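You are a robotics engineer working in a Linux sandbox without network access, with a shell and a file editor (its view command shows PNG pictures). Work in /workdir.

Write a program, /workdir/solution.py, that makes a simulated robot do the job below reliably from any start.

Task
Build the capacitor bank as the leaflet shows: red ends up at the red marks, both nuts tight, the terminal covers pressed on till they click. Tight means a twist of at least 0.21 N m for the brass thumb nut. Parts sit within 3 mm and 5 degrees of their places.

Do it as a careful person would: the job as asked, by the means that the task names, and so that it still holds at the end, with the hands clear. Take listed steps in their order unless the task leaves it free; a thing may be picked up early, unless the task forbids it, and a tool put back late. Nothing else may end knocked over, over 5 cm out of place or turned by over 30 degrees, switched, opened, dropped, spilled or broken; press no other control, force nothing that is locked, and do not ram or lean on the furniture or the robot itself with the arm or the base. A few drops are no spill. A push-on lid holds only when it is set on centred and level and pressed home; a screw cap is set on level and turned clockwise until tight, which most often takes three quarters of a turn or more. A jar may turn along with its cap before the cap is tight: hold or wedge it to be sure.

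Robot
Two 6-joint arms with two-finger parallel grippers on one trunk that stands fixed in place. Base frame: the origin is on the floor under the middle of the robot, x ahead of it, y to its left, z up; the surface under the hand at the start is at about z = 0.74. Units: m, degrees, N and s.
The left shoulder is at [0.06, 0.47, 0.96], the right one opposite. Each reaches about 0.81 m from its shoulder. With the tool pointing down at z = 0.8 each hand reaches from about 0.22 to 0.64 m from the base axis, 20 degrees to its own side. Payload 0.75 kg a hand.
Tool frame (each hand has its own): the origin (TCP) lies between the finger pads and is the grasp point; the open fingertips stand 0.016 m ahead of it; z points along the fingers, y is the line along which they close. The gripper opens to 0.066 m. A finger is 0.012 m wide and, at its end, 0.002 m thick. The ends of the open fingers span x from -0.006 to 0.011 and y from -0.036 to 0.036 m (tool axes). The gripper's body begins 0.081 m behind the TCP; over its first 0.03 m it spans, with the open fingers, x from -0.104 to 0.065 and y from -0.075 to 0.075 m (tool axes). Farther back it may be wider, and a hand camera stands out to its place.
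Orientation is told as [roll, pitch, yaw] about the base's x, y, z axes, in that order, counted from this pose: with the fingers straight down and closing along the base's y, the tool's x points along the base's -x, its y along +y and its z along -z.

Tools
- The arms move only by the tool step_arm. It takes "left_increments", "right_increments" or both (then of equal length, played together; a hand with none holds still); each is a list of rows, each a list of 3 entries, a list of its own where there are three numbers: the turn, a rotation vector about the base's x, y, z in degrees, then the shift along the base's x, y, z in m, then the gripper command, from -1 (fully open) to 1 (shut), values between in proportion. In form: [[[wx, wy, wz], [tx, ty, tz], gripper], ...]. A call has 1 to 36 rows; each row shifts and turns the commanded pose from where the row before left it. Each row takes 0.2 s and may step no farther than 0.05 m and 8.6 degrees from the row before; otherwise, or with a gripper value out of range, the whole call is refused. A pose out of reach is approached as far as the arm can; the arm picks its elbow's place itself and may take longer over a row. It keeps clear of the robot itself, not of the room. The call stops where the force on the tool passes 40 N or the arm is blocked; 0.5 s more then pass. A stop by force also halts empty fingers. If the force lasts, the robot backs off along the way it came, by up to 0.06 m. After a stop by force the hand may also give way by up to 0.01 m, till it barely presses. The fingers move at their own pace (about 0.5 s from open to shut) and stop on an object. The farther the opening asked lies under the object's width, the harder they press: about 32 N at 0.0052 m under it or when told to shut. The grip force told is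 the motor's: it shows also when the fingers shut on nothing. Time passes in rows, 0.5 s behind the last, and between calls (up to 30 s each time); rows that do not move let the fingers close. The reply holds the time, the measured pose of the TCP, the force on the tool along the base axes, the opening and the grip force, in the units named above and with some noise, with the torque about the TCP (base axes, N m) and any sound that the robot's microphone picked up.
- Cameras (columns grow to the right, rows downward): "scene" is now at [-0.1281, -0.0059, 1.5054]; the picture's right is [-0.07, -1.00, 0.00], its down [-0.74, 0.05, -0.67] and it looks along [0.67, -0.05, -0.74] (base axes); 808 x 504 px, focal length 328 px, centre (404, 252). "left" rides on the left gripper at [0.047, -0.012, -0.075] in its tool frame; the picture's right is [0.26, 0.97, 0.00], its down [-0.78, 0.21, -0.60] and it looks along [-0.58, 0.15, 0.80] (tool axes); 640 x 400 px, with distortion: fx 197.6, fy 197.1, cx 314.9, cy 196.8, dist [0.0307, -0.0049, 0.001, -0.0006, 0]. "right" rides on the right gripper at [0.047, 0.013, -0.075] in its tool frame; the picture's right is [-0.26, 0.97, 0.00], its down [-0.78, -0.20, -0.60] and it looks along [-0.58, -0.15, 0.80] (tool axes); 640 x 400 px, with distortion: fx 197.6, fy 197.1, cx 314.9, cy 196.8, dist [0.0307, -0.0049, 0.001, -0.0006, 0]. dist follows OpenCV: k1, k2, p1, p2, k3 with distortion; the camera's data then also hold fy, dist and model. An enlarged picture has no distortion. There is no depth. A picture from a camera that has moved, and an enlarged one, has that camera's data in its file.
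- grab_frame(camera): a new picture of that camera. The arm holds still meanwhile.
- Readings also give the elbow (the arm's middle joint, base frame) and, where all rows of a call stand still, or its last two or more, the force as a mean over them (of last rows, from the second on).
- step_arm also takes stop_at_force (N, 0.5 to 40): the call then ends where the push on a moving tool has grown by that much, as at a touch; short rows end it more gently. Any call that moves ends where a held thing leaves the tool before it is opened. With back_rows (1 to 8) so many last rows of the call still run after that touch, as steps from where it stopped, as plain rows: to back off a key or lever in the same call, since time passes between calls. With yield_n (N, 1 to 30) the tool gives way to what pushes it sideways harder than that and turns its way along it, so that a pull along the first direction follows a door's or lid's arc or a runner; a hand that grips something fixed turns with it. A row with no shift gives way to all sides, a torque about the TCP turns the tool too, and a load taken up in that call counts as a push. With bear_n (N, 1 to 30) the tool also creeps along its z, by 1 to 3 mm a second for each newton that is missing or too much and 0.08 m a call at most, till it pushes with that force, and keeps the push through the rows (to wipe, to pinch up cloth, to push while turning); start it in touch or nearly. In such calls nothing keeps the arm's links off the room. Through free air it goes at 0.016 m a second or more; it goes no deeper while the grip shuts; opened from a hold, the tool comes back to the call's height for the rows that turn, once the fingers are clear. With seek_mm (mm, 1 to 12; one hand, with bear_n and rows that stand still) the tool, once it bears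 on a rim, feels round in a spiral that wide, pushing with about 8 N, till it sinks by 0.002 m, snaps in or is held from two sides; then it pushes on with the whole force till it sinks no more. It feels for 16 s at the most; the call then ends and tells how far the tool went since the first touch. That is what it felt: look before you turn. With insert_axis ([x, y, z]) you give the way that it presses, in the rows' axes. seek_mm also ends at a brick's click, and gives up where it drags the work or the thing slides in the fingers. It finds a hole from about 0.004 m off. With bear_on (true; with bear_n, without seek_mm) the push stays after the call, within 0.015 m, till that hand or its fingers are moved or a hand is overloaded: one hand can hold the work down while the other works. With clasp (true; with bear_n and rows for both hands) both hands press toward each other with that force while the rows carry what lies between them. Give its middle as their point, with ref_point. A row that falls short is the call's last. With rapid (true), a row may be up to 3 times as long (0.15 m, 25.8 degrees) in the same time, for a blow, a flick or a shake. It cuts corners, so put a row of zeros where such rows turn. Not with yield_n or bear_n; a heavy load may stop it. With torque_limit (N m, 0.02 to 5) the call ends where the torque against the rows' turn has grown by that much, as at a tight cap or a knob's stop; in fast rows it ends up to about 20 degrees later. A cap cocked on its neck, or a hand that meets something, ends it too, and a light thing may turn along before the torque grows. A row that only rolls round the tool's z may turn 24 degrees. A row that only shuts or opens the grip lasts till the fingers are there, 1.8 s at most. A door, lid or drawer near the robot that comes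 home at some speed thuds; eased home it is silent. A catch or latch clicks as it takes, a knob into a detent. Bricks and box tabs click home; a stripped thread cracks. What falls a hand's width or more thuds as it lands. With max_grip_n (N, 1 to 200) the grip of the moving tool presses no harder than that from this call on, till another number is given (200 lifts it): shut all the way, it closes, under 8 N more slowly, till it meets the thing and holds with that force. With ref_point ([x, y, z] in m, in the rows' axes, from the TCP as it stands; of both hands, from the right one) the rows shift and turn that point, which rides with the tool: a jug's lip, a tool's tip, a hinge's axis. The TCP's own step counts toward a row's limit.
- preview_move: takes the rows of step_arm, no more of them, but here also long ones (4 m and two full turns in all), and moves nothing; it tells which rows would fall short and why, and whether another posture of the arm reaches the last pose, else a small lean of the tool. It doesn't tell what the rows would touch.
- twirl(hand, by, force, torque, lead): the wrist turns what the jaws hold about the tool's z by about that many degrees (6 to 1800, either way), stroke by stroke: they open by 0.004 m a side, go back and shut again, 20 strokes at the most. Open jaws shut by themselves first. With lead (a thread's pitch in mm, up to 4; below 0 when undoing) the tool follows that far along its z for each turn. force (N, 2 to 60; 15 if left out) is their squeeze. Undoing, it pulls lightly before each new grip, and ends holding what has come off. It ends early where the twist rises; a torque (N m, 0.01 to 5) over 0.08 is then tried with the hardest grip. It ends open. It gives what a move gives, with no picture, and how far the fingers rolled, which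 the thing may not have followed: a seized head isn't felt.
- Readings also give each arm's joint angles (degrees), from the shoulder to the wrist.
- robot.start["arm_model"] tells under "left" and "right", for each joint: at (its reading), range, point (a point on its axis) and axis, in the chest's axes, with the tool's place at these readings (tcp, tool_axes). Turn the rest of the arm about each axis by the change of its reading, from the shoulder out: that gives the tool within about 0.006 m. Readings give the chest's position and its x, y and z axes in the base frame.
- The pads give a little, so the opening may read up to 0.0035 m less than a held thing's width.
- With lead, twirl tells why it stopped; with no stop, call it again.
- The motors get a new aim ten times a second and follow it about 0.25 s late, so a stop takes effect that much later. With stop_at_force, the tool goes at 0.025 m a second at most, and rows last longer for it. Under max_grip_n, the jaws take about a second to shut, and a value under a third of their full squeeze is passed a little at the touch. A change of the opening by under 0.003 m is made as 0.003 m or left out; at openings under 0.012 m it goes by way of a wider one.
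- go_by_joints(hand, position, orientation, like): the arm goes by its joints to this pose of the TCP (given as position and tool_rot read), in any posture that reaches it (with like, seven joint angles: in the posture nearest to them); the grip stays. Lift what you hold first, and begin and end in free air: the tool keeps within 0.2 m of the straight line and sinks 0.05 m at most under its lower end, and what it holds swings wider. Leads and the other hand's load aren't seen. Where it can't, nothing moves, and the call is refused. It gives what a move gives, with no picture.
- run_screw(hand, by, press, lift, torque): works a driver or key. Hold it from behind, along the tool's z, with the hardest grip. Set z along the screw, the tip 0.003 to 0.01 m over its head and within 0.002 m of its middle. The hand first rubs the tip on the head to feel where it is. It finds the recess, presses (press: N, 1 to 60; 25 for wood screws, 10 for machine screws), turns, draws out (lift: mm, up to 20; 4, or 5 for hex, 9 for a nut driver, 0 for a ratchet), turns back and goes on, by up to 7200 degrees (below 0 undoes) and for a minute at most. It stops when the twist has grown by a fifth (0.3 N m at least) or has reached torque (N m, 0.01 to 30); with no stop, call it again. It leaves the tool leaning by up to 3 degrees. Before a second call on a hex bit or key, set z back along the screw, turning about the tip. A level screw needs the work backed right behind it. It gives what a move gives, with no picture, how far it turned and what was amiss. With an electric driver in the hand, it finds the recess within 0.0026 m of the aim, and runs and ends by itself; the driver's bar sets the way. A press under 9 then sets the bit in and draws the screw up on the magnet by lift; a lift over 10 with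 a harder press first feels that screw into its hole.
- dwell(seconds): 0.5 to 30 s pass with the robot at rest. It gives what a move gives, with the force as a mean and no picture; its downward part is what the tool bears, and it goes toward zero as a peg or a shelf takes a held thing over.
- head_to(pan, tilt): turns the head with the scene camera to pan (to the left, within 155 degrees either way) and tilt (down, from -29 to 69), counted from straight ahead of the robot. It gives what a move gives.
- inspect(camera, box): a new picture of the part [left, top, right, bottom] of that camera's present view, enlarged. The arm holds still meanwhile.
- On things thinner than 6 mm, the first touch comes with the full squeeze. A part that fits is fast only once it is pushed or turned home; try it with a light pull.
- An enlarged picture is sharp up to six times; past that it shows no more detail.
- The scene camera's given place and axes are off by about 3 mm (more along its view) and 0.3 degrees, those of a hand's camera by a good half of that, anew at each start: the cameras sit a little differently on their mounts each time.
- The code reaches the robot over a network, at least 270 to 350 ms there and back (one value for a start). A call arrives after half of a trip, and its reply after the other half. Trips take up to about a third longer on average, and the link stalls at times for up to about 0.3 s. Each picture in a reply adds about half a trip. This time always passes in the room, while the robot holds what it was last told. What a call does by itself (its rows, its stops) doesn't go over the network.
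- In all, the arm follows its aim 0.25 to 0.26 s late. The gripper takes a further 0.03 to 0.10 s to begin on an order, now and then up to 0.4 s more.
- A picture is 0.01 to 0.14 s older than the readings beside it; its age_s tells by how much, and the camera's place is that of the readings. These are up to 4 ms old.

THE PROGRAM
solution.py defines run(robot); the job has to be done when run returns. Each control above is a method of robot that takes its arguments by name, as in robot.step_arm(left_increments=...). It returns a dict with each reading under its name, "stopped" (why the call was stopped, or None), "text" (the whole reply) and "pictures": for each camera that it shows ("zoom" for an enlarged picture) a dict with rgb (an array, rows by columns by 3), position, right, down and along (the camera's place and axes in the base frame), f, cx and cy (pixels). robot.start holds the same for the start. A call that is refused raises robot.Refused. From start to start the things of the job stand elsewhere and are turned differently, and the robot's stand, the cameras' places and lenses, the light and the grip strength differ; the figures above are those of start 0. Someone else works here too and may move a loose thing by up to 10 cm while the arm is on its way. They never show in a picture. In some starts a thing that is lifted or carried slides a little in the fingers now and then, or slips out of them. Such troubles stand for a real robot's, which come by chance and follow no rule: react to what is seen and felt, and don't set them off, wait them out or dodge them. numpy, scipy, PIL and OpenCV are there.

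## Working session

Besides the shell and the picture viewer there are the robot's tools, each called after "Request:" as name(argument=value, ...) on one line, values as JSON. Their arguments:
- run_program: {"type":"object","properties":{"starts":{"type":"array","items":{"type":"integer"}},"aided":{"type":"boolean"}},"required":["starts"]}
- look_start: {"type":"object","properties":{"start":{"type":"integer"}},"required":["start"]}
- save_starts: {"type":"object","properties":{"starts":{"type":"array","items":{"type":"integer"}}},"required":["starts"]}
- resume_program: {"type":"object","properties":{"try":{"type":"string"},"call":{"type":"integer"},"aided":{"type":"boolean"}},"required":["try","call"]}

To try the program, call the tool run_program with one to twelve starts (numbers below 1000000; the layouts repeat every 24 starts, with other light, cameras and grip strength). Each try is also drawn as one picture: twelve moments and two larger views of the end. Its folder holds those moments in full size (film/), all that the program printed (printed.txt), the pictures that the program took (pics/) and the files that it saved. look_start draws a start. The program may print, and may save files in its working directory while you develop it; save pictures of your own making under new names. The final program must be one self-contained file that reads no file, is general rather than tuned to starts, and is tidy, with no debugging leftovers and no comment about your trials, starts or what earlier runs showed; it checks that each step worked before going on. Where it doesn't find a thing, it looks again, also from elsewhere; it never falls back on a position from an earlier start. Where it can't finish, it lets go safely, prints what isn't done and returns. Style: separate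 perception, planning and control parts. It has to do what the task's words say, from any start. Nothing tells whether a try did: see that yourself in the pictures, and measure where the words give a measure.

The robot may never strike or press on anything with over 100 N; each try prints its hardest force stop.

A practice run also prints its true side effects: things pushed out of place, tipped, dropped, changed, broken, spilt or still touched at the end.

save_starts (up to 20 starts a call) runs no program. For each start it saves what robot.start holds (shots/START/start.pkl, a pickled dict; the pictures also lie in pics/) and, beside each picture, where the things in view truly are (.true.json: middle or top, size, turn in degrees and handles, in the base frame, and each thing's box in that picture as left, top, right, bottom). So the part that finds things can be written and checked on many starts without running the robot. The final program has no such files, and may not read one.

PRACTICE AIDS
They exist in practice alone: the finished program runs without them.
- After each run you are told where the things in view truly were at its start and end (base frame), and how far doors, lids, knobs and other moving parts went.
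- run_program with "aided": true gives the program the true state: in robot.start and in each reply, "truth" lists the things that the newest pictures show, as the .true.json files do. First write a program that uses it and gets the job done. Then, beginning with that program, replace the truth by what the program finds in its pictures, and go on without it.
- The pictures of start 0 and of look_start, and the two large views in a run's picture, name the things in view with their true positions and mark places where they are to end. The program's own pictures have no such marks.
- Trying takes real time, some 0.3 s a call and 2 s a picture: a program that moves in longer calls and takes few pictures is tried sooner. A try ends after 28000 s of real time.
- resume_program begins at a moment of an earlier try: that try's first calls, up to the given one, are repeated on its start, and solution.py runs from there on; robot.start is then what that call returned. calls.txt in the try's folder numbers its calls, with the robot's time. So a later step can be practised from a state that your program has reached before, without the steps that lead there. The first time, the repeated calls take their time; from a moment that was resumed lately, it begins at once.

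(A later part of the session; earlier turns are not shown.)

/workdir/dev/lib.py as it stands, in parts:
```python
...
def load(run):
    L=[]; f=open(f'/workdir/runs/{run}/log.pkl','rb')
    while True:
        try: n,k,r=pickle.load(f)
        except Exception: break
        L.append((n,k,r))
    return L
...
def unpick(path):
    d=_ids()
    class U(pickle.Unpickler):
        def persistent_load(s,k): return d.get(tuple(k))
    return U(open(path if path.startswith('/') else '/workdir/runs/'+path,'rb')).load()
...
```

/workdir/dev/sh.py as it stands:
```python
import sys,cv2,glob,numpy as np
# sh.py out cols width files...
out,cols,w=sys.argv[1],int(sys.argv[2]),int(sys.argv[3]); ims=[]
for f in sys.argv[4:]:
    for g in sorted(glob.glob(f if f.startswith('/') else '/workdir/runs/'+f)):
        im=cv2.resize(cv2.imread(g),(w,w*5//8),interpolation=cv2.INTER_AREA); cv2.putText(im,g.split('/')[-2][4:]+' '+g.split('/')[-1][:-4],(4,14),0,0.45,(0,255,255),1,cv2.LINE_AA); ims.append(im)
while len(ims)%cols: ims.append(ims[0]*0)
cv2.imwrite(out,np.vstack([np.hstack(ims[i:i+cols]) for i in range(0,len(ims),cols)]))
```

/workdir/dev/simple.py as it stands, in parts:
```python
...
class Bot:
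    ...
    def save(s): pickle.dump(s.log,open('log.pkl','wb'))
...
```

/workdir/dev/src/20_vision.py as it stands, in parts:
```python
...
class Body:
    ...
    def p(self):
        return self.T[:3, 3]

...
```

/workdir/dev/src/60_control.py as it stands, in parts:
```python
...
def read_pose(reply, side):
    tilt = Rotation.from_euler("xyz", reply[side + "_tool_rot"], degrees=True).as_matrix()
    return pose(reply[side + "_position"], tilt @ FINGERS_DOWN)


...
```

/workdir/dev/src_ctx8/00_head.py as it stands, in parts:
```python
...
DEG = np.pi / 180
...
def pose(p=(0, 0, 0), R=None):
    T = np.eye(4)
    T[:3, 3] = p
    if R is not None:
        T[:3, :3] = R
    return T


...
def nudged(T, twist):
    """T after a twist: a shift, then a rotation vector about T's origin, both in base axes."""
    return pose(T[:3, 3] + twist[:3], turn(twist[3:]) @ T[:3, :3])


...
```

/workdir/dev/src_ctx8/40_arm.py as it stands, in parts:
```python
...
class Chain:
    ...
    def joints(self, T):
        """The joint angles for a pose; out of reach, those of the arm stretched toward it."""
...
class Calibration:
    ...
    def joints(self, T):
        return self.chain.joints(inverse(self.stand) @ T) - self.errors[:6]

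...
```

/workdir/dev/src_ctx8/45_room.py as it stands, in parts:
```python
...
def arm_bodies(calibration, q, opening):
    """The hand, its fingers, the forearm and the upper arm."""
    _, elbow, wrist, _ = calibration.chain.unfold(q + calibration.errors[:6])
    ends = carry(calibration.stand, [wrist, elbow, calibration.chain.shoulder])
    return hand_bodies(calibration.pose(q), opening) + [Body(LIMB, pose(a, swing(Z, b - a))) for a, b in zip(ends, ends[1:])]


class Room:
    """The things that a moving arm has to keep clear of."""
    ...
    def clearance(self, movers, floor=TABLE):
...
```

```bash
cd /workdir/dev; cat src/45_room*; cat src/50_grips*; cat src/40_arm*
```

```text
# ======================================================================================
# Planning: keeping clear of things
# ======================================================================================

def hand_bodies(T, opening):
    return [Body(HAND, T)] + [Body(FINGERS[side], T @ pose(Y * side * opening / 2)) for side in FINGERS]


def arm_bodies(calibration, q, opening):
    """The hand, its fingers, the forearm and the upper arm."""
    _, elbow, wrist, _ = calibration.chain.unfold(q + calibration.errors[:6])
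    ends = carry(calibration.stand, [wrist, elbow, calibration.chain.shoulder])
    return hand_bodies(calibration.pose(q), opening) + [Body(LIMB, pose(a, swing(Z, b - a))) for a, b in zip(ends, ends[1:])]


class Room:
    """The things that a moving arm has to keep clear of."""

    FAR = 0.05

    def __init__(self, bodies, walls):
        self.cloud = np.vstack([np.zeros((0, 3))] + [carry(body.T, body.shape.probes) for body in bodies])
        self.walls = walls

    def clearance(self, movers, floor=TABLE):
        least = self.FAR
        for mover in movers:
            low, high = mover.shape.bounds
            local = carry(inverse(mover.T), self.cloud)
            local = local[((local > low - least) & (local < high + least)).all(1)]
            probes = carry(mover.T, mover.shape.probes)
            least = min(least, probes[:, 2].min() - floor, mover.shape.distance(local).min(initial=least),
                        *(wall.shape.distance(carry(inverse(wall.T), probes)).min() for wall in self.walls))
        return least


def plan_route(calibration, room, movers, start, goal):
    """Postures from start to goal that keep the bodies movers(q) clear. The lowest way that does, or None."""
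    ends = [calibration.pose(q) for q in (start, goal)]
    tight = [room.clearance(movers(q), TABLE + 0.015) for q in (start, goal)]

    if tight[1] < 0:
        return None

    def raised(T, bend, lift):
        back = (calibration.chain.shoulder - T[:3, 3]) * (1, 1, 0)
        for pull in (0, 0.1, 0.2, 0.35, 0.6, 1.0):
            q = calibration.joints(shifted(T, lift * Z + unit(back) * min(lift * pull, max(size(back) - 0.25, 0))))
            if calibration.chain.ease(q) > -6 * DEG and q[4] < calibration.chain.HIGH[4] and q[2] > min(bend, 55 * DEG):
                return q

    def margin(way):
        least = 1.0
        for a, b in zip(way, way[1:]):
            for share in np.linspace(0, 1, int(np.abs(b - a).max() / 0.05) + 2)[1:]:
                q = a + share * (b - a)
                gone = [size(twist_between(calibration.pose(q), T) * np.repeat([1, 0.1], 3)) for T in ends]
                needed = min(0.022, *(gap - 0.004 + 0.25 * distance for gap, distance in zip(tight, gone)))
                least = min(least, room.clearance(movers(q), TABLE + 0.015) - needed)
                if least < best[0]:
                    return least
        return least

    best = -0.012, None
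    for lifts in sorted(itertools.product((0, 0.03, 0.06, 0.1, 0.15, 0.21), repeat=2), key=sum):
        way = [start] + [raised(T, q[2], lift) for T, q, lift in zip(ends, (start, goal), lifts) if lift] + [goal]
        spare = -1 if any(q is None for q in way) else margin(way)
        if spare > best[0]:
            best = spare, way[1:]
        if spare >= 0:
            break
    return best[1]
# ======================================================================================
# Planning: the leaflet's steps, and how to hold each part
# ======================================================================================

class Place:
    """Where a part belongs in the holder's frame, how deep it sinks in its guides, and the places it is slipped over."""

    def __init__(self, name, kind, y, z, depth, over=(), rest=0, R=np.eye(3)):
        self.name, self.kind, self.T, self.depth = name, kind, pose((0, y * MM, z * MM), R), depth * MM
        self.rest = rest * MM   # how far above its place the part stops, till it is screwed or pressed down
        self.over, self.part = over, None


def leaflet():
    cells = [Place(f"cell {k + 1}", "cell", y, 45, 8, R=end_frame((-1) ** k)[:3, :3]) for k, y in enumerate(SLOTS)]
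    red, white = (Place(kind, kind, SLOTS[k], 85, 4.5, [cells[k]]) for kind, k in (("red terminal", 0), ("white terminal", 5)))
    return [*(Place(f"bottom link {k + 1}", "link", SLOTS[2 * k] - 26, 2.5, 4.5) for k in range(3)),
            *cells,
            Place("spacer", "spacer", 0, 67, 54),
            *(Place(f"top link {k // 2 + 1}", "link", SLOTS[k] - 26, 87.5, 4.5, cells[k:k + 2]) for k in (1, 3)),
            red, white,
            Place("clamp bar", "bar", 0, 95, 28),
            *(Place(f"nut {k + 1}", "nut", y, 100, 18, rest=8) for k, y in enumerate(POSTS[::-1])),
            Place("red cover", "red cover", SLOTS[0], 102.5, 16, [red]),
            Place("black cover", "black cover", SLOTS[5], 102.5, 16, [white])]


def shelves(kind):
    """The spots on the half-built bank where a small part can be set down, for the other hand to take it."""
    if kind.endswith("terminal"):
        return [Place(f"{kind} on a link", kind, y, 90, 0) for y in (-52, 52)]
    if kind == "nut" or kind.endswith("cover"):
        return [Place(f"{kind} on the bar", kind, y, 100, 0) for y in (-80, -40, 0, 40, 80)]
    return []


TIP = 16.3 * MM   # from the tool's origin to the fingertips
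WIDEST = 66 * MM
FINGERS_DOWN = np.diag([-1.0, 1, -1])   # the tool's axes from which the robot counts roll, pitch and yaw
LONG = ("spacer", "bar")
PLATES = ("link",) + LONG
# By a kind's last word, in millimetres: the width gripped, the height of the pinch, the lowest height of a fingertip.
PINCH = {"link": (23.8, 0, -1.8), "spacer": (58, 0, -7), "bar": (34, 0, -10), "terminal": (18, 11, 6.3),
         "nut": (27.1, 8.4, 3), "cover": (20, 13, 6), "cell": (46, 26, 12)}


def width_of(kind):
    return PINCH[kind.split()[-1]][0] * MM


def gape(kind):
    """The opening with which the fingers come down on a part."""
    return min(width_of(kind) + (9 if kind == "bar" else 14) * MM, WIDEST)


def tool_pose(p, forward, closing):
    forward = unit(forward)
    closing = unit(closing - np.dot(closing, forward) * forward)
    return pose(p, np.array([np.cross(closing, forward), closing, forward]).T)


def spins(kind):
    """The turns about its own axis that leave a part as it is."""
    return [pose(R=about(2, a * DEG)) for a in range(0, 360, 180 if kind in PLATES else 15)]


def guides(part):
    """The points of a part that meet its guides first."""
    low, high = part.shape.bounds
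    ends = {"link": 0.03, "spacer": 0.184, "bar": 0.184}.get(part.kind, 0)
    return carry(part.T, [(0, y, (low if part.axis[2] > 0 else high)[2]) for y in {-ends, ends}])


def grips_from_above(kind, underside=-1.0):
    """Tool poses in an upright part's frame, each with a cost. The fingertips stay above a height in that frame.

    The hand may lean along the pads, lean across them on the bar, and take a long plate a little off its middle.
    """
    width, height, lowest = np.array(PINCH[kind.split()[-1]]) * MM
    lowest = max(lowest, underside + 0.7 * MM)
    leans = np.arange(-35, 36, 5) * DEG
    tilts = np.array([-20, -15, -10, 0, 10, 15, 20] if kind == "bar" else [0]) * DEG
    offsets = np.array([-40, -26, -13, 0, 13, 26, 40] if kind in LONG else [0]) * MM
    for lean, tilt, offset in itertools.product(leans, tilts, offsets):
        T = pose((0, offset, height), about(1, tilt) @ about(0, lean)) @ tool_pose((0, 0, 0), -Z, X)
        corner = abs(T[2, 0]) * 6 * MM + abs(T[2, 1]) * width / 2
        reach = (height - lowest - corner) / -T[2, 2] if kind != "cell" else height - lowest
        cost = (lean / (22 * DEG)) ** 2 + (tilt / (15 * DEG)) ** 2 + (offset / (20 * MM)) ** 2
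        yield cost, T @ pose(Z * (reach - TIP))


def end_frame(end):
    """A cell's frame turned so that its z points to an end (1 red, -1 white)."""
    return pose(R=np.eye(3) if end > 0 else UPSIDE_DOWN)


def grips_on_lying(cell, end):
    """Tool poses on a lying cell that leave one end free for the other hand, each with a cost."""
    way = end * cell.axis
    across = unit(np.cross(way, Z))
    for lean, tilt, side in itertools.product(np.arange(0, 51, 10) * DEG, np.arange(-36, 37, 6) * DEG, (1, -1)):
        R = turn(way * tilt) @ turn(across * lean)
        T = tool_pose(cell.p - 10 * MM * way, R @ -Z, R @ across * side)
        yield ((lean - 10 * DEG) / (35 * DEG)) ** 2 + (tilt / (16 * DEG)) ** 2, T @ pose(Z * (5.5 * MM - TIP))


def backed(T, distance, toward=None):
    """A tool pose drawn back between the pads: along the fingers, or as nearly toward a direction as may be."""
    way = -T[:3, 2] if toward is None else unit(toward - (toward @ T[:3, 1]) * T[:3, 1])
    return shifted(T, way * distance)


def strain(arm, T):
    """How awkward a pose is for an arm: infinite out of reach."""
    q = arm.calibration.joints(T)
    if arm.chain.ease(q) < 0:
        return np.inf
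    q = q / DEG
    stretch = (max(64 - q[2], 0) / 20) ** 2 + (max(52 - q[2], 0) / 5) ** 2
    return stretch + (max(35 - q[4], q[4] - 108, 0) / 15) ** 2 + (q[3] / 120) ** 2 + (q[5] / 150) ** 4


def crowding(arm, room, T, opening, floor=TABLE + 0.015):
    """How close to other things a hand comes at a pose: infinite if it touches."""
    hand, *fingers, forearm, _ = arm_bodies(arm.calibration, arm.calibration.joints(T), opening)
    gaps = room.clearance([hand, forearm], floor), room.clearance(fingers, 0)
    if gaps[0] < 0.001 or gaps[1] < -0.0015:
        return np.inf
    return (max(0.016 - gaps[0], 0) / 0.008) ** 2 + (max(0.005 - gaps[1], 0) / 0.004) ** 2


def cheapest(options, surcharge):
    """Of (cost, option) pairs, that with the least cost + surcharge(option). The cost is infinite if none will do."""
    best = np.inf, None
    for cost, option in sorted(options, key=lambda pair: pair[0]):
        if cost >= best[0]:
            break
        total = cost + surcharge(option)
        if total < best[0]:
            best = total, option
    return best


def best_stance(arm, room, options, opening, rise):
    """Of (cost, tool pose) pairs, the best to come down on from rise above."""
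    options = [(cost + (strain(arm, T) + strain(arm, shifted(T, Z * rise))) / 2, T) for cost, T in options]
    return cheapest(options, lambda T: max(crowding(arm, room, backed(T, gap, Z), opening) for gap in (0.004, rise / 2)))


def stances(kind, T, grip):
    """The tool poses that hold a part at pose T with one grip."""
    return [(0, T @ spin @ grip) for spin in spins(kind)]


def upright(T):
    """The same body's frame with its z upward."""
    return T @ end_frame(T[2, 2])


def plan_carry(arm, room, part, goal, rise):
    """The cost of taking an upright part to a goal with one hand, and the tool's pose to pick it up."""
    width, picks = width_of(part.kind), {}

    def both_ends(option):
        number, grip = option
        cost, picks[number] = best_stance(arm, room, stances(part.kind, upright(part.T), grip), gape(part.kind), 0.045)
        if goal is None or cost == np.inf:
            return cost
        return cost + 1.5 * best_stance(arm, room, stances(part.kind, goal, grip), width + 0.006, rise)[0]

    grips = grips_from_above(part.kind, TABLE - part.p[2])
    cost, option = cheapest([(cost, (k, grip)) for k, (cost, grip) in enumerate(grips)], both_ends)
    return cost, picks[option[0]] if option else None


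def plan_cell(placer, helper, room, cell, goal):
    """The cost of bringing a cell to the hand that puts it in at a goal, the hand to pick it up and that hand's pose."""
    top = np.sign(goal[2, 2])
    if abs(cell.axis[2]) > 0.7:
        ways = ((helper, None, 0), (placer, None, 40)) if cell.axis[2] * top < 0 else \
            ((placer, upright(goal), 3), (helper, upright(goal), 3), (helper, None, 60))
        options = [(extra, arm, plan_carry(arm, room, cell, target, 0.03)) for arm, target, extra in ways]
    else:
        options = [(extra, arm, best_stance(arm, room, grips_on_lying(cell, end * top), gape("cell"), 0.045))
                   for arm, end, extra in ((helper, 1, 5), (helper, -1, 17), (placer, -1, 15), (placer, 1, 30))]
    return min(((cost + extra, arm, tool) for extra, arm, (cost, tool) in options), key=lambda option: option[0])


def placing_grips(arm, room, goal):
    """The grips, in a cell's frame, by which a hand can put it in at a goal, each with a cost. The best come first."""
    costs = [(cost + 1.5 * best_stance(arm, room, stances("cell", upright(goal), grip), 0.052, 0.03)[0],
              end_frame(goal[2, 2]) @ grip) for cost, grip in grips_from_above("cell")]
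    return sorted(costs, key=lambda pair: pair[0])


def plan_handover(giver, taker, room, grip):
    """The cost of passing a cell in the air to a grip (in the cell's frame, at any spin), and both tools' poses."""
    grips = {giver: inverse(giver.hold), taker: grip}
    axial = max(grips, key=lambda arm: abs(grips[arm][2, 2]) + 0.1 * (arm.side == "right"))
    aside, to_end = np.sign(axial.chain.shoulder[1]), end_frame(-grips[axial][2, 2])
    around, gaps = spins("cell")[::2], []
    for spin in around:
        pairs = [(backed(grips[giver], a), backed(spin @ grip, b)) for a, b in ((0, 0), (0.03, 0), (0, 0.03))]
        gaps.append(min(Room(hand_bodies(give, WIDEST), []).clearance(hand_bodies(take, WIDEST), -1) for give, take in pairs))
    tight = np.where(np.array(gaps) > 0.006, (np.maximum(0.025 - np.array(gaps), 0) / 0.008) ** 2, np.inf)
    options, count = [], len(around)
    if tight.min() == np.inf:
        return np.inf, None
    for x, y, z, heading, rise in itertools.product((0.31, 0.37), (-0.08, -0.02, 0.04), (0.85, 0.88, 0.92, 0.97),
                                                    (90, 125), (0, 25, 50)):
        frame = pose((x, y, z), about(2, aside * heading * DEG) @ about(1, (90 - rise) * DEG)) @ to_end
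        gives, takes = ([frame @ spin @ held for spin in around] for held in grips.values())
        costs = np.add.outer([strain(giver, T) for T in gives], [strain(taker, T) for T in takes]) \
            + tight[(np.arange(count) - np.arange(count)[:, None]) % count] + (z - 0.85) / 0.04
        options += [(costs.flat[k], (gives[k // count], takes[k % count])) for k in np.argsort(costs, None)[:10]]

    def surcharge(poses):
        cost = 0
        for arm, T in zip(grips, poses):
            cost += strain(arm, backed(T, 0.06)) / 2
            if cost < np.inf:
                cost += crowding(arm, room, T, WIDEST, TABLE + 0.03)
        return cost

    return cheapest(options, surcharge)


def passing_grips(taker, placer, room, goal):
    """The grips, in a cell's frame, by which a hand may take it over on the way to its goal. The best come first."""
    from_below = end_frame(-goal[2, 2]) @ tool_pose(Z * (PINCH["cell"][2] * MM + TIP), -Z, X)
    if taker is not placer:
        return [from_below] + [tool_pose(X * (TIP - 6 * MM), -X, Y * side) for side in (1, -1)]
    return [grip for cost, grip in placing_grips(taker, room, goal)[:4] if cost < np.inf] + [from_below]


def turning_stance(arm, seat):
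    """The tool's pose for turning the nut of a seat, as upright as a bent elbow allows, and how far the wrist may roll."""
    knurl, skew = PINCH["nut"][1] * MM, 8 * DEG   # the pads give enough to hold a nut so much askew
    out = unit((seat[:3, 3] - arm.chain.shoulder) * (1, 1, 0))
    for lean in np.arange(0, 45, 0.5) * DEG:
        tips = (4.2 + 12 * np.sin(min(lean, skew)) + 5 * np.sin(max(lean - skew, 0))) * MM
        T = tool_pose(seat[:3, 3] + Z * knurl, np.sin(lean) * out - np.cos(lean) * Z, np.cross(Z, out)) \
            @ pose(Z * (knurl - tips - TIP))
        if arm.calibration.joints(T)[2] > arm.chain.BENT + (35 if lean <= skew else 40) * DEG:
            break
    return T, 155 * DEG if lean <= skew else max(np.arcsin(np.sin(skew) / np.sin(lean)), 25 * DEG)


def plan_laying(arm, room, vacated):
    """The tool's pose to lay its load where a part lay before: as a like one lay there, or on its side on the bare table."""
    part, options = arm.load, []
    for spot in vacated:
        if spot.kind == part.kind:
            ends = [np.eye(4)] + [pose(R=UPSIDE_DOWN)] * (part.kind in PLATES + ("cell",))
            options += [option for end in ends for option in stances(part.kind, spot.T @ end, inverse(arm.hold))]
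        if carry(spot.T, spot.shape.probes)[:, 2].min() < TABLE + 3 * MM and part.kind not in LONG:
            for pitch, yaw in itertools.product(np.arange(-52, 53, 13) * DEG, np.arange(0, 360, 45) * DEG):
                T = pose(spot.p * (1, 1, 0), about(2, yaw) @ about(1, pitch) @ FINGERS_DOWN)
                T[2, 3] = TABLE - carry(T @ arm.hold, part.shape.probes)[:, 2].min()
                options.append((20 + (abs((T @ arm.hold)[2, 2]) / 0.15) ** 2, T))
    free = [(cost, T) for cost, T in options if strain(arm, T) < np.inf and room.clearance([Body(part.shape, T @ arm.hold)], 0) > 0.008]
    return best_stance(arm, room, free, width_of(part.kind) + 0.008, 0.04)[1]


def next_aim(landings, doubt=0.9 * MM, catch=1.0 * MM):
    """Where to aim beside a guide's believed place, given the offsets at which a part has caught on its rim."""
    spots = level_grid(3 * MM, 0.25 * MM)

    def slips_in(offset):
        return 0.9 * np.exp(-0.5 * (np.linalg.norm(spots - offset, axis=1) / catch) ** 3)

    belief = 1 / (1 + (np.linalg.norm(spots, axis=1) / doubt) ** 2 / 4) ** 3
    for landing in landings:
        belief *= 1 - slips_in(landing)
    return max(spots, key=lambda spot: belief @ slips_in(spot))
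# ======================================================================================
# Planning: the arm's kinematics and how it truly stands
# ======================================================================================

def about(axis, a):
    c, s = np.cos(a), np.sin(a)
    i, j = (axis + 1) % 3, (axis + 2) % 3
    R = np.eye(3)
    R[i, i], R[i, j], R[j, i], R[j, j] = c, -s, s, c
    return R


class Chain:
    """The six joints of an arm: waist, shoulder, elbow, forearm roll, wrist pitch, wrist roll."""

    UPPER, BENT, FORE, HAND = np.hypot(0.0596, 0.3), np.arctan2(0.0596, 0.3), 0.3, 0.1998
    TOOL = about(1, np.pi / 2)
    LOW = np.array([-150, -95, 2, -168, 3, -168]) * DEG
    HIGH = np.array([150, 70, 170, 168, 124, 168]) * DEG

    def __init__(self, shoulder):
        self.shoulder = np.array(shoulder, float)

    def unfold(self, q):
        """The tool's pose, the elbow, the wrist and the joints' axes."""
        waist = about(2, q[0])
        elbow = self.shoulder + self.UPPER * (waist @ about(1, q[1] + self.BENT))[:, 2]
        forearm = waist @ about(1, q[1] + q[2] - np.pi / 2)
        wrist = elbow + self.FORE * forearm[:, 0]
        pitched = forearm @ about(0, q[3]) @ about(1, q[4])
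        T = pose(wrist + self.HAND * pitched[:, 0], pitched @ about(0, q[5]) @ self.TOOL)
        return T, elbow, wrist, np.array([Z, waist[:, 1], waist[:, 1], forearm[:, 0], pitched[:, 1], pitched[:, 0]])

    def pose(self, q):
        return self.unfold(q)[0]

    def rates(self, q):
        """The tool's twist for a unit turn of each joint, as columns."""
        T, elbow, wrist, axes = self.unfold(q)
        pivots = np.array([self.shoulder, self.shoulder, elbow, wrist, wrist, wrist])
        return np.vstack([np.cross(axes, T[:3, 3] - pivots).T, axes.T])

    def joints(self, T):
        """The joint angles for a pose; out of reach, those of the arm stretched toward it."""
        way = T[:3, 3] - self.HAND * T[:3, 2] - self.shoulder
        bend = np.arccos(np.clip((way @ way - self.UPPER ** 2 - self.FORE ** 2) / (2 * self.UPPER * self.FORE), -1, 1))
        tilt = np.arctan2(size(way[:2]), way[2]) \
            - np.arctan2(self.FORE * np.sin(bend), self.UPPER + self.FORE * np.cos(bend))
        waist = np.arctan2(way[1], way[0])
        M = (about(2, waist) @ about(1, tilt + bend - np.pi / 2)).T @ T[:3, :3] @ self.TOOL.T
        return np.array([waist, tilt - self.BENT, bend + self.BENT, np.arctan2(M[1, 0], -M[2, 0]),
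                         np.arccos(np.clip(M[0, 0], -1, 1)), np.arctan2(M[0, 1], M[0, 2])])

    def ease(self, q):
        """How far the joints are from their ends, from a straight elbow and from a straight wrist."""
        return min((q - self.LOW).min(), (self.HIGH - q).min(), q[2] - self.BENT - 12 * DEG, q[4] - 14 * DEG)


class Calibration:
    """What the pictures have taught about an arm: the errors of its joints, its camera's mount and its stand."""

    SPREAD = np.r_[np.array([1.0, 0.6, 0.7, 2.5, 1.8, 2.2]) * DEG, [1.7 * MM] * 3, [0.2 * DEG] * 3,
                   np.array([9, 7, 5]) * MM, [0.4 * DEG] * 3]
    DRIFT = np.r_[[0] * 3, [0.06 * DEG] * 3, [0] * 6, [0.4 * MM] * 3, [0] * 3]   # in 0.1 m of travel

    def __init__(self, chain, mount):
        self.chain, self.given_mount = chain, mount
        self.errors, self.doubt = np.zeros(18), np.diag(self.SPREAD ** 2)

    @property
    def stand(self):
        return shifted(turned(np.eye(4), turn(self.errors[15:]), self.chain.shoulder), self.errors[12:15])

    @property
    def mount(self):
        return pose(self.errors[6:9], turn(self.errors[9:12])) @ self.given_mount

    def pose(self, q):
        """Where the tool truly is at these joint readings."""
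        return self.stand @ self.chain.pose(q + self.errors[:6])

    def joints(self, T):
        return self.chain.joints(inverse(self.stand) @ T) - self.errors[:6]

    def rates(self, q):
        T, stand = self.pose(q), np.eye(6)
        stand[:3, 3:] = np.cross(np.eye(3), T[:3, 3] - self.chain.shoulder).T
        return np.hstack([self.chain.rates(q + self.errors[:6]), np.kron(np.eye(2), T[:3, :3]), stand])

    def slack(self, q):
        rates = self.rates(q)
        return np.linalg.cholesky(rates @ self.doubt @ rates.T + covariance(slack(0.4, 0.15)))

    def travel(self, distance):
        self.doubt += np.diag(self.DRIFT ** 2) * min(distance / 0.1, 1.5)

    def learn(self, q, camera, doubt):
        """Takes in a sighting: the camera's true pose at these readings, and the covariance of the tool's twist."""
        before = self.errors.copy()
        for _ in range(3):
            rates = self.rates(q)
            gain = self.doubt @ rates.T @ np.linalg.inv(rates @ self.doubt @ rates.T + doubt)
            miss = twist_between(self.pose(q), camera @ inverse(self.mount))
            self.errors = before + gain @ (miss + rates @ (self.errors - before))
        self.doubt = self.doubt - gain @ rates @ self.doubt

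    def learn_height(self, q, miss):
        """Takes in a touch: the tool stands higher by miss than was thought."""
        rate = self.rates(q)[2] - np.r_[[0] * 6, self.pose(q)[2, :3], [0] * 9]
        gain = self.doubt @ rate / (rate @ self.doubt @ rate + (0.25 * MM) ** 2)
        self.errors, self.doubt = self.errors + gain * miss, self.doubt - np.outer(gain, rate @ self.doubt)
```

```bash
cd /workdir/dev; ./ln 037_start8 70 82 200; echo ......; ./ln 037_start8 140 200 170
```

```text
[70] sink 3.0 [0 0] [-0.7 0.1 4.3 -0.3 1.4 0]
[71] sink 3.0 [0 0] [0.7 0.4 2 -0.3 0.9 0]
[72] sink 3.0 [0 0] [0.7 0.5 0.9 -0.3 0.8 -0.1]
[73] sink 3.0 [0 0] [0.9 0.7 0.8 -0.2 0.8 -0.1]
[74] tracked 1.7 [0.94 320.18] [0.1 -0.1 0 0 0 0] [474 -126.25 754.02]
[75] bearings right 0.88 139 [0.1 -0.1 -0.2 0 0 0]
[76] sight right link 1.00 119 [0 0 0.1 0.6 -0.2 0.1]
[76] held at [0.7 0 0.9 0.3 0.7 0] landing [-0.73 0.05 0]
[78] ! step_arm stopped in row 1 (right hand): the force on the tool passed its limit at 40 N 
[80] tracked 1.7 [0.96 383.16] [-0.1 0.1 0 0 0 0] [473.9 -126.1 754.02]
[81] bearings right 0.95 264 [-0.1 -0.5 0 0.3 -0.1 0]
[82] sight right link 0.99 142 [0.1 0.5 -0.9 0.5 -0.5 0.1]
[82] seated at [0.79 0.19 -1.06] 0.7
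[82] ===== bottom link 2 t=175 real=198
[82] take 0.8234426345520854 right [0.34 -0.26 0.76]
......
[140] tracked 1.7 [0.96 349.38] [0.1 0 0 0 0 0] [473.93 -126.02 754.02]
[141] bearings right 0.95 222 [-0.3 0.3 0 -0.1 -0.3 0]
[142] sight right link 0.99 123 [0 0.1 -0.3 -0.2 0 0.1]
[142] held at [0.9 0.2 0 -0.1 0.6 -0.1] landing [0.71 0.17 0]
[146] tracked 1.7 [0.96 385.28] [-0.1 0.1 0 0 0 0] [473.91 -126.05 754.02]
[147] bearings right 0.93 363 [-0.2 -0.3 0.3 0.1 -0.4 0]
[148] sight right link 1.00 144 [0.1 0 -0.1 0.2 -0.2 0]
[148] seated at [0.7 0.19 -0.29] 0.2
[148] ===== cell 1 t=264 real=283
[148] take 8.469248026804916e-05 left [0.4 0.16 0.79]
[149] travel right 3 [-0.9 -0.4 -0.6 0.1 0.4 -0.1] q [-35.96 -26.99 112.11 -2.47 94.63 -37.69]
[150] travel left 1 [1.3 2.3 0.1 -0.2 -0.1 0.2] q [-44.33 26.09 89.46 0.97 62.44 0.72]
[152] bearings left 0.95 111 [-0.7 0.2 0.7 0 -0.1 0]
[153] sight left cell 0.87 380 [0.3 0.3 -0.2 -0.1 0.2 0]
[154] down 0.018 [-1.2 0.2 -0.2 0.4 -0.2 -0.3]
[155] sight left cell 0.85 388 [-0.1 0.1 -0.1 0 0 0]
[156] down 0.007 [-0.6 -0.1 0.1 0.6 -0.1 0]
[157] down 0.002 [0.3 -0.9 0.2 0.5 -0.1 0]
[158] down 0 [0.8 -0.4 0.1 0.8 -0.2 0.1]
[159] grasp cell 44.6 [-1.2 1.4 6.9] [-0.1 0.4 -0.7 1 0.1 -0.2]
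[161] sight left cell 0.86 367 [-0.5 -0.8 0.6 0 -0.1 0]
[162] travel left 3 [-2.6 1.4 -5 0.7 0.7 -0.3] q [-34.12 40.95 114 -119.16 74.25 53.66]
[163] travel right 1 [-1.1 -1.1 -3.1 -0.4 0.2 0.2] q [37.24 26.78 113.53 103.29 50.5 40.01]
[164] sight left cell 0.84 364 [-0.1 0 0 0 0 0]
[166] sight right cell 0.83 377 [-1 0.5 -0.6 -0.5 0 0.1]
[167] down 0.018 [-0.6 0.9 1.6 -0.1 0 -0.3]
[168] sight right cell 0.86 363 [0.7 -0.3 0 -0.3 0 -0.1]
[169] down 0.007 [0.4 0 0.2 0 0.1 -0.1]
[170] down 0.002 [-0.5 -0.3 -1.3 0.5 -0.3 -0.8]
[171] down 0 [0.6 -1 -0.7 -0.4 0 -0.4]
[172] again [-0.4 -0.3 -0.5 0.2 -0.2 0]
[173] grasp cell 45.1 [-1.5 -4 3.6] [-0.3 -0.2 -0.3 0.3 -0.2 -0.1]
[174] passed [-2.8 0.6 -6.8 -0.1 0.4 -0.2] [-1.4 0.6 -5.3 0.4 0.5 -0.4] [0.1 -1.1 1.1] [-3.1 -2.1 4.6]
[176] sight right cell 0.88 376 [-0.1 -0.1 -0.7 0 0 0]
[177] ! step_arm None ['heard: thud']
[177] travel left 2 [-1.2 -1.6 1.5 -0.2 -0.1 -0.3] q [8.05 -35.39 117.66 0.35 95.55 9.28]
[178] travel right 2 [-0.1 -0.7 -1.8 -0.1 0.4 -0.3] q [50.08 48.96 54.02 -3.64 57.45 3.54]
[179] bearings right 0.91 162 [-0.6 -0.6 -0.3 0.2 -0.2 0.2]
[180] sight right cell 0.77 377 [0.1 0.2 -0.2 0.2 0 0]
[181] bring 0.012 [0.3 0.9 1.1]
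[182] bearings right 1.00 146 [-0.4 -0.7 0.1 0.2 -0.2 0.1]
[183] sight right cell 0.80 378 [0 0 0.1 0 0 0]
[184] bring 0.005 [-1.4 -1.2 -2.5]
[184] aim [0 0 0]
[185] line 0.01 [-0.5 -1.1 0.6] [-0.3 0.5 0.2]
[186] line 0.01 [-0.1 1.7 1.2] [0.3 0.5 0.1]
[187] line 0.01 [0.2 0 1] [-0.2 0.4 0.2]
[188] sink 3.0 [0 0] [-0.4 -0.7 5 -0.3 0.7 -0.1]
[189] sink 3.0 [0 0] [0 -0.6 0.1 -0.5 0.6 0.2]
[190] sink 3.0 [0 0] [0.9 0.7 0.1 -0.1 0.5 -0.2]
[191] tracked 1.7 [0.95 347.32] [0 -0.1 0 0 0 0] [473.93 -126.04 754.02]
[192] bearings right 0.98 155 [0.1 -0.1 0 0.1 0 0.1]
[193] sight right cell 0.78 366 [0 0 0 -0.1 0.1 0]
[193] held at [0.7 0.5 0 -0.3 0.5 -0.3] landing [-0.93 -0.92 0]
[197] tracked 1.7 [0.96 406.65] [0 0 0 0 0 0] [473.9 -126.07 754.02]
[198] bearings right 0.84 384 [0.2 -0.7 0.3 0.2 0.1 0]
[199] sight right cell 0.78 395 [0.1 0 0.1 -0.3 -0.2 -1.8]
[199] seated at [0.04 0.41 -0.02] 0.5
[199] ===== cell 2 t=356 real=368
[199] take 5.021090506031695 left [0.36 0.07 0.76]
[200] travel right 1 [-0.1 -0.8 0.5 -0.2 -0.1 -0.1] q [-35.76 -27.2 112.07 -2.46 94.39 -37.38]
```

```bash
cd /workdir/runs/037_start8; ls | head -20; ls film pics | head -40; sed -n 158,180p calls.txt; ls o01[4-9]* o020*
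```

```text
c0014_bearings.pkl
c0016_bearings.pkl
c0018_bearings.pkl
c0020_bearings.pkl
c0023_bearings.pkl
c0025_bearings.pkl
c0028_bearings.pkl
c0030_bearings.pkl
c0032_bearings.pkl
c0034_bearings.pkl
c0037_bearings.pkl
c0039_bearings.pkl
c0041_bearings.pkl
c0049_bearings.pkl
c0052_bearings.pkl
c0053_link.pkl
c0055_link.pkl
c0061_link.pkl
c0063_bearings.pkl
c0064_link.pkl
film:
00_0s.png
01_79s.png
02_135s.png
03_167s.png
04_231s.png
05_335s.png
06_467s.png
07_628s.png
08_862s.png
09_945s.png
10_1026s.png
11_1152s.png

pics:
000_left.json
000_left.png
000_right.json
000_right.png
000_scene.json
000_scene.png
007_scene.json
007_scene.png
008_zoom.json
008_zoom.png
009_zoom.json
009_zoom.png
010_zoom.json
010_zoom.png
011_zoom.json
011_zoom.png
012_zoom.json
012_zoom.png
013_zoom.json
013_zoom.png
016_left.json
016_left.png
018_left.json
018_left.png
021_left.json
158 284.8 s step_arm
159 286.4 s step_arm
160 288.9 s step_arm
161 289.3 s inspect
162 297.2 s step_arm
163 303.1 s step_arm
164 303.6 s inspect
165 305.7 s step_arm
166 306.0 s inspect
167 307.9 s step_arm
168 308.3 s inspect
169 309.8 s step_arm
170 311.6 s step_arm
171 313.6 s step_arm
172 314.9 s step_arm
173 316.6 s step_arm
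174 319.0 s step_arm
175 321.9 s step_arm
176 322.3 s inspect
177 328.1 s step_arm
178 334.9 s step_arm
179 335.2 s grab_frame
180 335.8 s inspect
o0140_track.jpg
o0141_bearings.jpg
o0142_sight.jpg
o0146_track.jpg
o0147_bearings.jpg
o0148_sight.jpg
o0152_bearings.jpg
o0153_sight.jpg
o0155_sight.jpg
o0161_sight.jpg
o0164_sight.jpg
o0166_sight.jpg
o0168_sight.jpg
o0176_sight.jpg
o0179_bearings.jpg
o0180_sight.jpg
o0182_bearings.jpg
o0183_sight.jpg
o0191_track.jpg
o0192_bearings.jpg
o0193_sight.jpg
o0197_track.jpg
o0198_bearings.jpg
o0199_sight.jpg
o0202_bearings.jpg
o0203_sight.jpg
o0205_sight.jpg
```

View /workdir/runs/037_start8/film.png

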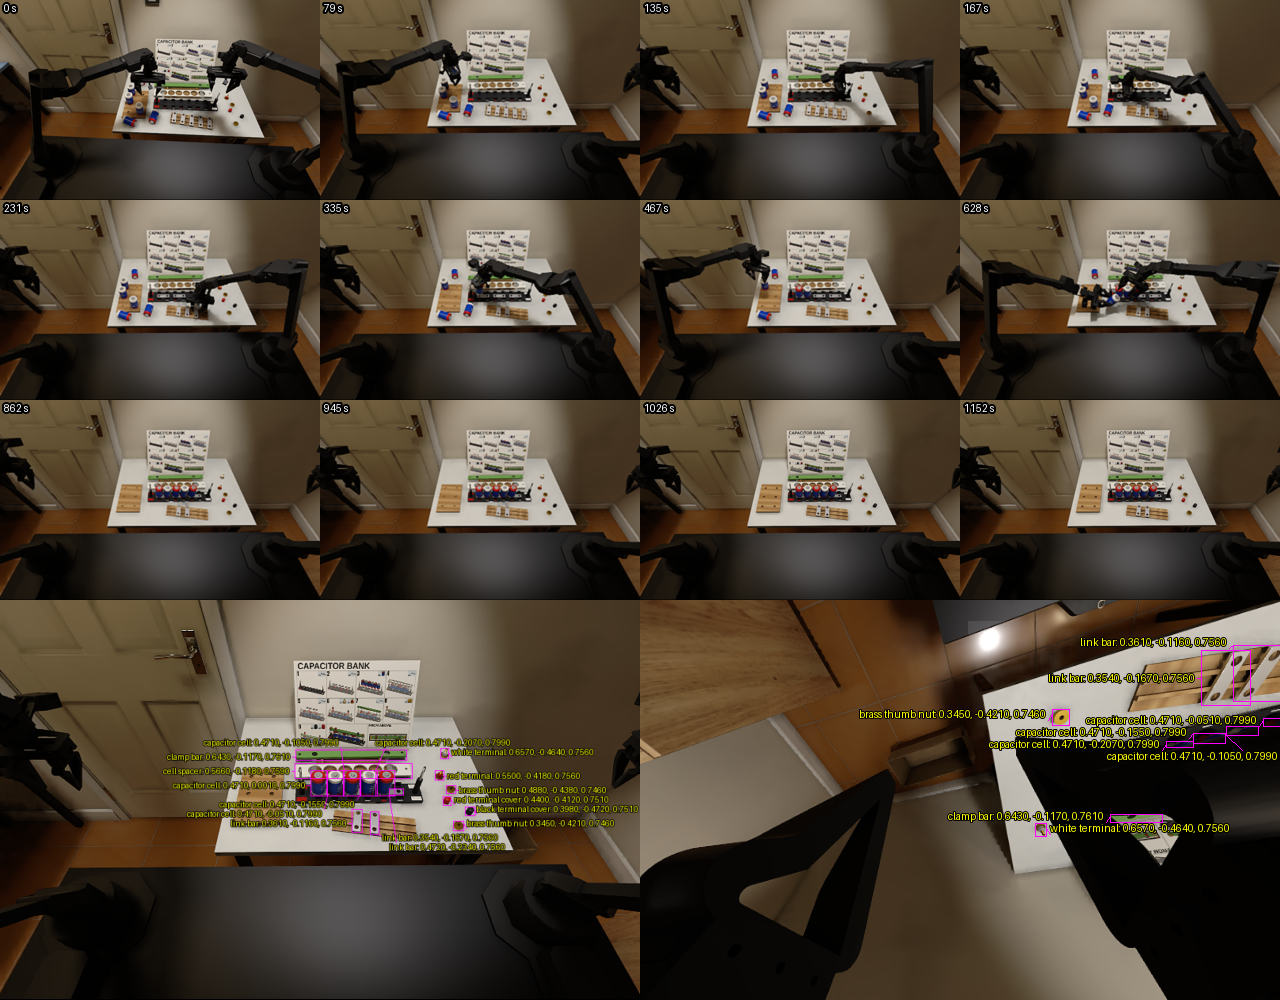

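```bash
cd /workdir/runs/037_start8; python3 - <<'E'
from PIL import Image
ims=[Image.open(f'film/{n}') for n in ('04_231s.png','05_335s.png','06_467s.png')]
print(ims[0].size)
W,H=ims[0].size
out=Image.new('RGB',(1500,500))
for i,im in enumerate(ims):
    out.paste(im.crop((int(W*.3),int(H*.3),int(W*.6),int(H*.75))).resize((500,500)),(i*500,0))
out.save('/tmp/a.png')
E
cd ../../dev; python3 sh.py /tmp/b.jpg 3 500 '037_start8/o0152*' '037_start8/o0164*' '037_start8/o0176*'; ./ln 037_start8 199 262 150 | grep -v "sink\|line\|bring\|tracked\|bearings\|down"
```

```text
(640, 400)
[199] sight right cell 0.78 395 [0.1 0 0.1 -0.3 -0.2 -1.8]
[199] seated at [0.04 0.41 -0.02] 0.5
[199] ===== cell 2 t=356 real=368
[199] take 5.021090506031695 left [0.36 0.07 0.76]
[200] travel right 1 [-0.1 -0.8 0.5 -0.2 -0.1 -0.1] q [-35.76 -27.2 112.07 -2.46 94.39 -37.38]
[201] travel left 1 [-1.3 -0.9 0.6 -0.2 0 -0.1] q [-58.32 32.69 88.9 9.9 49.68 -49.86]
[203] sight left cell 0.83 331 [0.2 0.3 0.1 -0.1 -0.3 -0.1]
[205] sight left cell 0.84 345 [-0.2 0.2 -0.2 0 0 0]
[209] again [-0.2 -0.9 0.8 1.4 0.5 -0.2]
[210] grasp cell 45.199999999999996 [0.1 -0.7 0.4] [-0.1 -0.8 0.9 1.4 0.5 -0.2]
[212] sight left cell 0.86 344 [0.3 -0.7 -0.1 0 0.1 0.5]
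[213] travel left 2 [-0.1 1.1 -4.3 0.4 0 -0.1] q [-33.43 46.23 84.82 -70.07 70.97 109]
[214] travel right 1 [1.8 -0.1 2.8 0.3 -0.2 -0.1] q [52.41 20.43 95.22 22.48 32.52 67.02]
[215] sight left cell 0.95 352 [0 0 -0.1 0.1 0 0]
[217] sight right cell 0.80 369 [1 0.1 0.1 -0.3 -0.3 -0.3]
[219] sight right cell 0.79 361 [-0.4 0.2 -0.8 0 0 0]
[223] again [-0.4 -0.6 -2.5 0 0.2 0.1]
[224] again [1.3 -0.2 -1.4 0.3 0 -0.3]
[225] grasp cell 45.199999999999996 [2.6 2.6 -2.6] [1.1 -0.1 -0.4 0.2 -0.3 -0.5]
[226] passed [0.8 2.3 -7.4 0.6 -0.3 -0.8] [-0.4 3 -7.9 0.9 0.6 0.1] [-9.3 5.8 3.2] [4.4 4.9 -1.9]
[228] sight right cell 0.83 373 [0.2 0.6 -1.8 -0.7 0.3 0.3]
[229] travel left 1 [-1.5 -0.1 0.2 0 0 -0.1] q [8.37 -35.36 117.83 0.57 95.41 9.41]
[230] travel right 2 [1.1 2.1 0.8 0.3 -0.2 0.2] q [45.14 48.12 53.4 2 68.6 -18.02]
[232] sight right cell 0.85 377 [0 0.1 -0.1 0 0.1 0]
[235] sight right cell 0.84 377 [0 0 0 -0.1 0 0]
[236] aim [0 0 0]
[244] sight right cell 0.77 366 [0 0 0.1 0 0 0]
[244] held at [0.8 1.2 0.3 -0.8 0.8 0.1] landing [-0.4 0.74 0]
[250] sight right cell 0.81 385 [-0.1 -0.1 0 0 -0.4 1.7]
[250] seated at [-0.16 0.47 0.05] 0.5
[250] ===== cell 3 t=448 real=458
[250] take 8.45464130327749e-05 left [0.47 0.23 0.79]
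[251] travel right 1 [-0.7 0 -0.4 0.4 0.3 0.3] q [-36.03 -26.98 112.01 -2.17 94.81 -38.04]
[252] travel left 1 [0.5 -1.2 1.9 -0.1 -0.2 0] q [-31.52 28.55 84.82 1.05 64.53 -7.07]
[254] sight left cell 0.07 373 [-0.4 -0.2 1.1 -0.6 0 -0.2]
[254] TROUBLE the cell isn't where it was
[254] ===== trouble t=461 real=466
[259] travel right 1 [-0.7 0.5 0.3 0.4 0.5 0.2] q [-35.81 -26.92 111.84 -2.29 95.09 -37.74]
[261] travel left 1 [-0.3 1.2 0.2 -0.2 0.3 0] q [8.92 -34.69 117.28 0.4 95.62 9.96]
```

View /tmp/a.png

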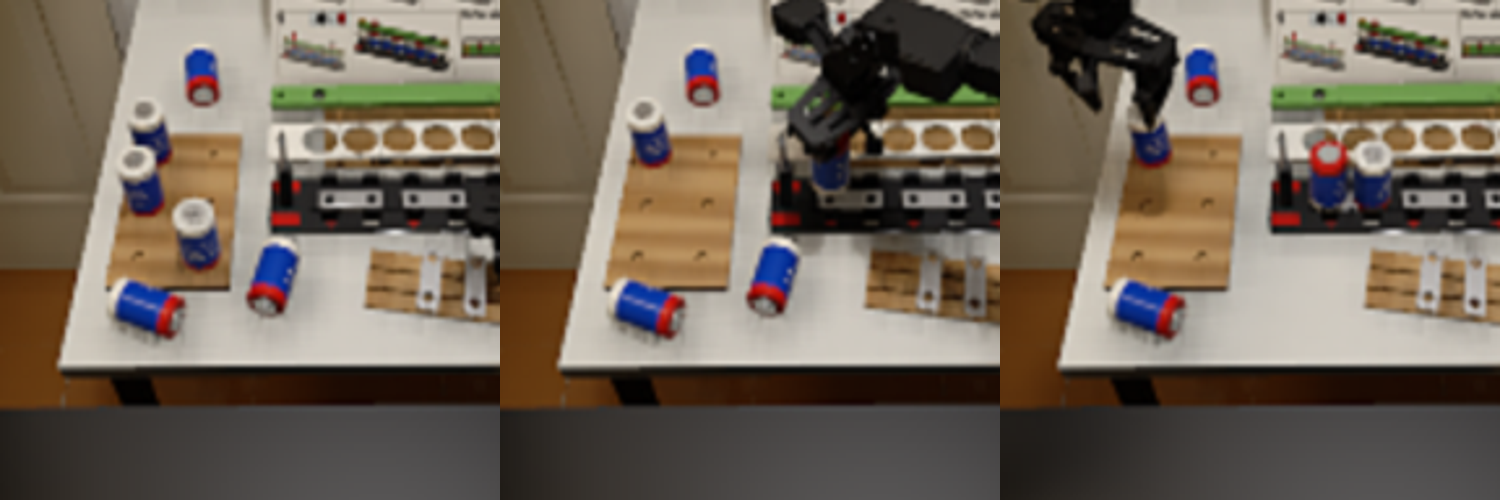

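```bash
cd /workdir/dev; cat lib.py; cat full.py; cat src/15_parts.py | tail -40; ls ../runs/037_start8/state*
```

```text
# loads the current sources plus offline tools
import glob,pickle,json,sys,time
sys.path.insert(0,'/workdir/dev')
for _f in sorted(glob.glob('/workdir/dev/src/*.py')): exec(compile(open(_f).read(),_f,'exec'))
exec(open('/workdir/dev/tools.py').read())
def load(run):
    L=[]; f=open(f'/workdir/runs/{run}/log.pkl','rb')
    while True:
        try: n,k,r=pickle.load(f)
        except Exception: break
        L.append((n,k,r))
    return L
def pic(r,c=None):
    p=r['pictures']; p=dict(p[c] if c else next(iter(p.values())))
    if p['rgb'].ndim<3: p['rgb']=cv2.imdecode(p['rgb'],1)
    return p
def tw(t): return np.round(np.r_[t[:3]*1e3,t[3:]/DEG],1)

def _ids():
    d={('shape',k):v for k,v in SHAPES.items()}; d.update({('f',k):v for k,v in FINGERS.items()})
    d.update({('g',k):v for k,v in globals().items() if isinstance(v,(type,Shape)) and k[0].isupper()}); d['robot',0]=None
    return d
def unpick(path):
    d=_ids()
    class U(pickle.Unpickler):
        def persistent_load(s,k): return d.get(tuple(k))
    return U(open(path if path.startswith('/') else '/workdir/runs/'+path,'rb')).load()
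def load_case(path):
    c=unpick(path); c[0].rgb=cv2.imdecode(c[0].rgb,1).astype(np.float32)/200
    return c
def note(*a): pass
def overlay(*a): pass
def case(*a): pass
def job(robot):
    B=Builder(robot); B.build(); note('===== END',f't={ROBOT.t:.0f} real={time.time()-ROBOT.t0:.0f}')

def finger_shape(side):
    """One finger in the tool's frame, with the hand shut."""
    shape = Shape()
    blade = [(6, 0, 18), (-6, 0, 18), (6, 2.5, 18), (-6, 2.5, 18), (18, 7, -36), (22, 19.5, -38), (-33, 10, -54),
             (-33, 26, -54), (20, 8, -59), (20, 26, -59)]
    knuckle = [(x, y, z) for x, z in [(18, -36), (24, -42), (26, -51), (23, -57), (0, -57)] for y in (8, 26)]
    root = itertools.product((-23, 21), (8, 26), (-57, -90))
    shape.solids = [Hull(np.array(list(corners)) * (1, side, 1), margin=1.0) for corners in (blade, knuckle, root)]
    return shape


def blocks(*solids):
    """A shape without edges: it only hides things and stands in the way."""
    shape = Shape()
    shape.solids = list(solids)
    return shape


POST_HOLES = [(0, y, 4.7) for y in POSTS]
SHAPES = {
    "holder": holder_shape(),
    "cell": cell_shape(),
    "link": Shape().add_plate(11.9, 39, 3, -2.5, 2.5, STEEL, [(0, 26, 6.8), (0, -26, 6.8)], crease=STEEL, foot=NONE),
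    "spacer": Shape().add_plate(29, 198, 4, -3, 3, PALE, [(0, y, 23.7) for y in SLOTS] + POST_HOLES, 5, foot=NONE),
    "bar": Shape().add_plate(17, 198, 4, -5, 5, GREEN, [(0, 130, 10.5), (0, -130, 10.5)] + POST_HOLES, 5),
    "red terminal": terminal_shape(RED),
    "white terminal": terminal_shape(STEEL),
    "nut": Shape().add_lathe([(0, 0, NONE), (8, 0, NONE), (8, 4, NONE), (13.6, 4, BRASS), (13.6, 13, BRASS),
                              (4.3, 13, STEEL), (0, 13, NONE)], step=2),
    "red cover": cover_shape(RED),
    "black cover": cover_shape(DARK),
}
KNURL = knurl_shape()
FINGERS = {side: finger_shape(side) for side in (-1, 1)}
HAND = blocks(box((-104, 65), (-75, 75), (-111, -81)), box((-60, 45), (-40, 40), (-230, -111)),
              box((38, 65), (-25, 25), (-81, -64)))
LIMB = blocks(box((-32, 32), (-32, 32), (-25, 325)))
DECK = blocks(box((-400, 185), (-700, 700), (700, 835)))   # the robot's own, in the base frame
LEAFLET = blocks(Hull([(x, y, z) for x, z in [(211, -14), (355, 256), (355, -14)] for y in (-212, 212)]))   # from the holder
../runs/037_start8/state_0.pkl
../runs/037_start8/state_115.pkl
../runs/037_start8/state_148.pkl
../runs/037_start8/state_199.pkl
../runs/037_start8/state_250.pkl
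../runs/037_start8/state_254.pkl
../runs/037_start8/state_322.pkl
../runs/037_start8/state_372.pkl
../runs/037_start8/state_453.pkl
../runs/037_start8/state_468.pkl
../runs/037_start8/state_497.pkl
../runs/037_start8/state_50.pkl
../runs/037_start8/state_512.pkl
../runs/037_start8/state_540.pkl
../runs/037_start8/state_555.pkl
../runs/037_start8/state_82.pkl
```

```bash
cd /workdir/dev; cat > /tmp/r1.py <<'E'
exec(open('/workdir/dev/lib.py').read())
run,st,n=sys.argv[1],int(sys.argv[2]),int(sys.argv[3])
L=load(run); B=unpick(f'{run}/state_{st}.pkl')
print(type(B))
if isinstance(B,tuple): B=B[0]
name,k,r=L[n] if L[0][0]=='start' else L[n-1]
side='left' if 'left_increments' in k else 'right'
arm=B.rig.arms[side]
prev=[x for x in (L[:n] if L[0][0]=='start' else L[:n-1]) if 'left_position' in x[2]][-1][2]
T=read_pose(prev,side)
print(name,side,len(k[side+'_increments']),r.get('heard'),L[0][0])
for row in k[side+'_increments']:
    T=nudged(T,np.r_[row[1],np.array(row[0])*DEG])
    q=arm.chain.joints(T)
    bs=arm_bodies(arm.calibration,q,0.066)
    out=[]
    for b in B.loose+[B.holder]+B.seated:
        R=Room([b],[])
        g=[R.clearance([m],-1) for m in bs]
        if min(g)<0.04: out.append(f'{b.kind}@{b.p[:2].round(2)} {int(np.argmin(g))}:{min(g)*1e3:.0f}')
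    print((arm.calibration.pose(q)[:3,3]*1e3).round(0),(q/DEG).round(0),out)
E
python3 /tmp/r1.py 037_start8 148 177
```

```text
<class 'tuple'>Traceback (most recent call last):
  File "/tmp/r1.py", line 8, in <module>
    arm=B.rig.arms[side]
        ^^^^^
AttributeError: 'int' object has no attribute 'rig'
```

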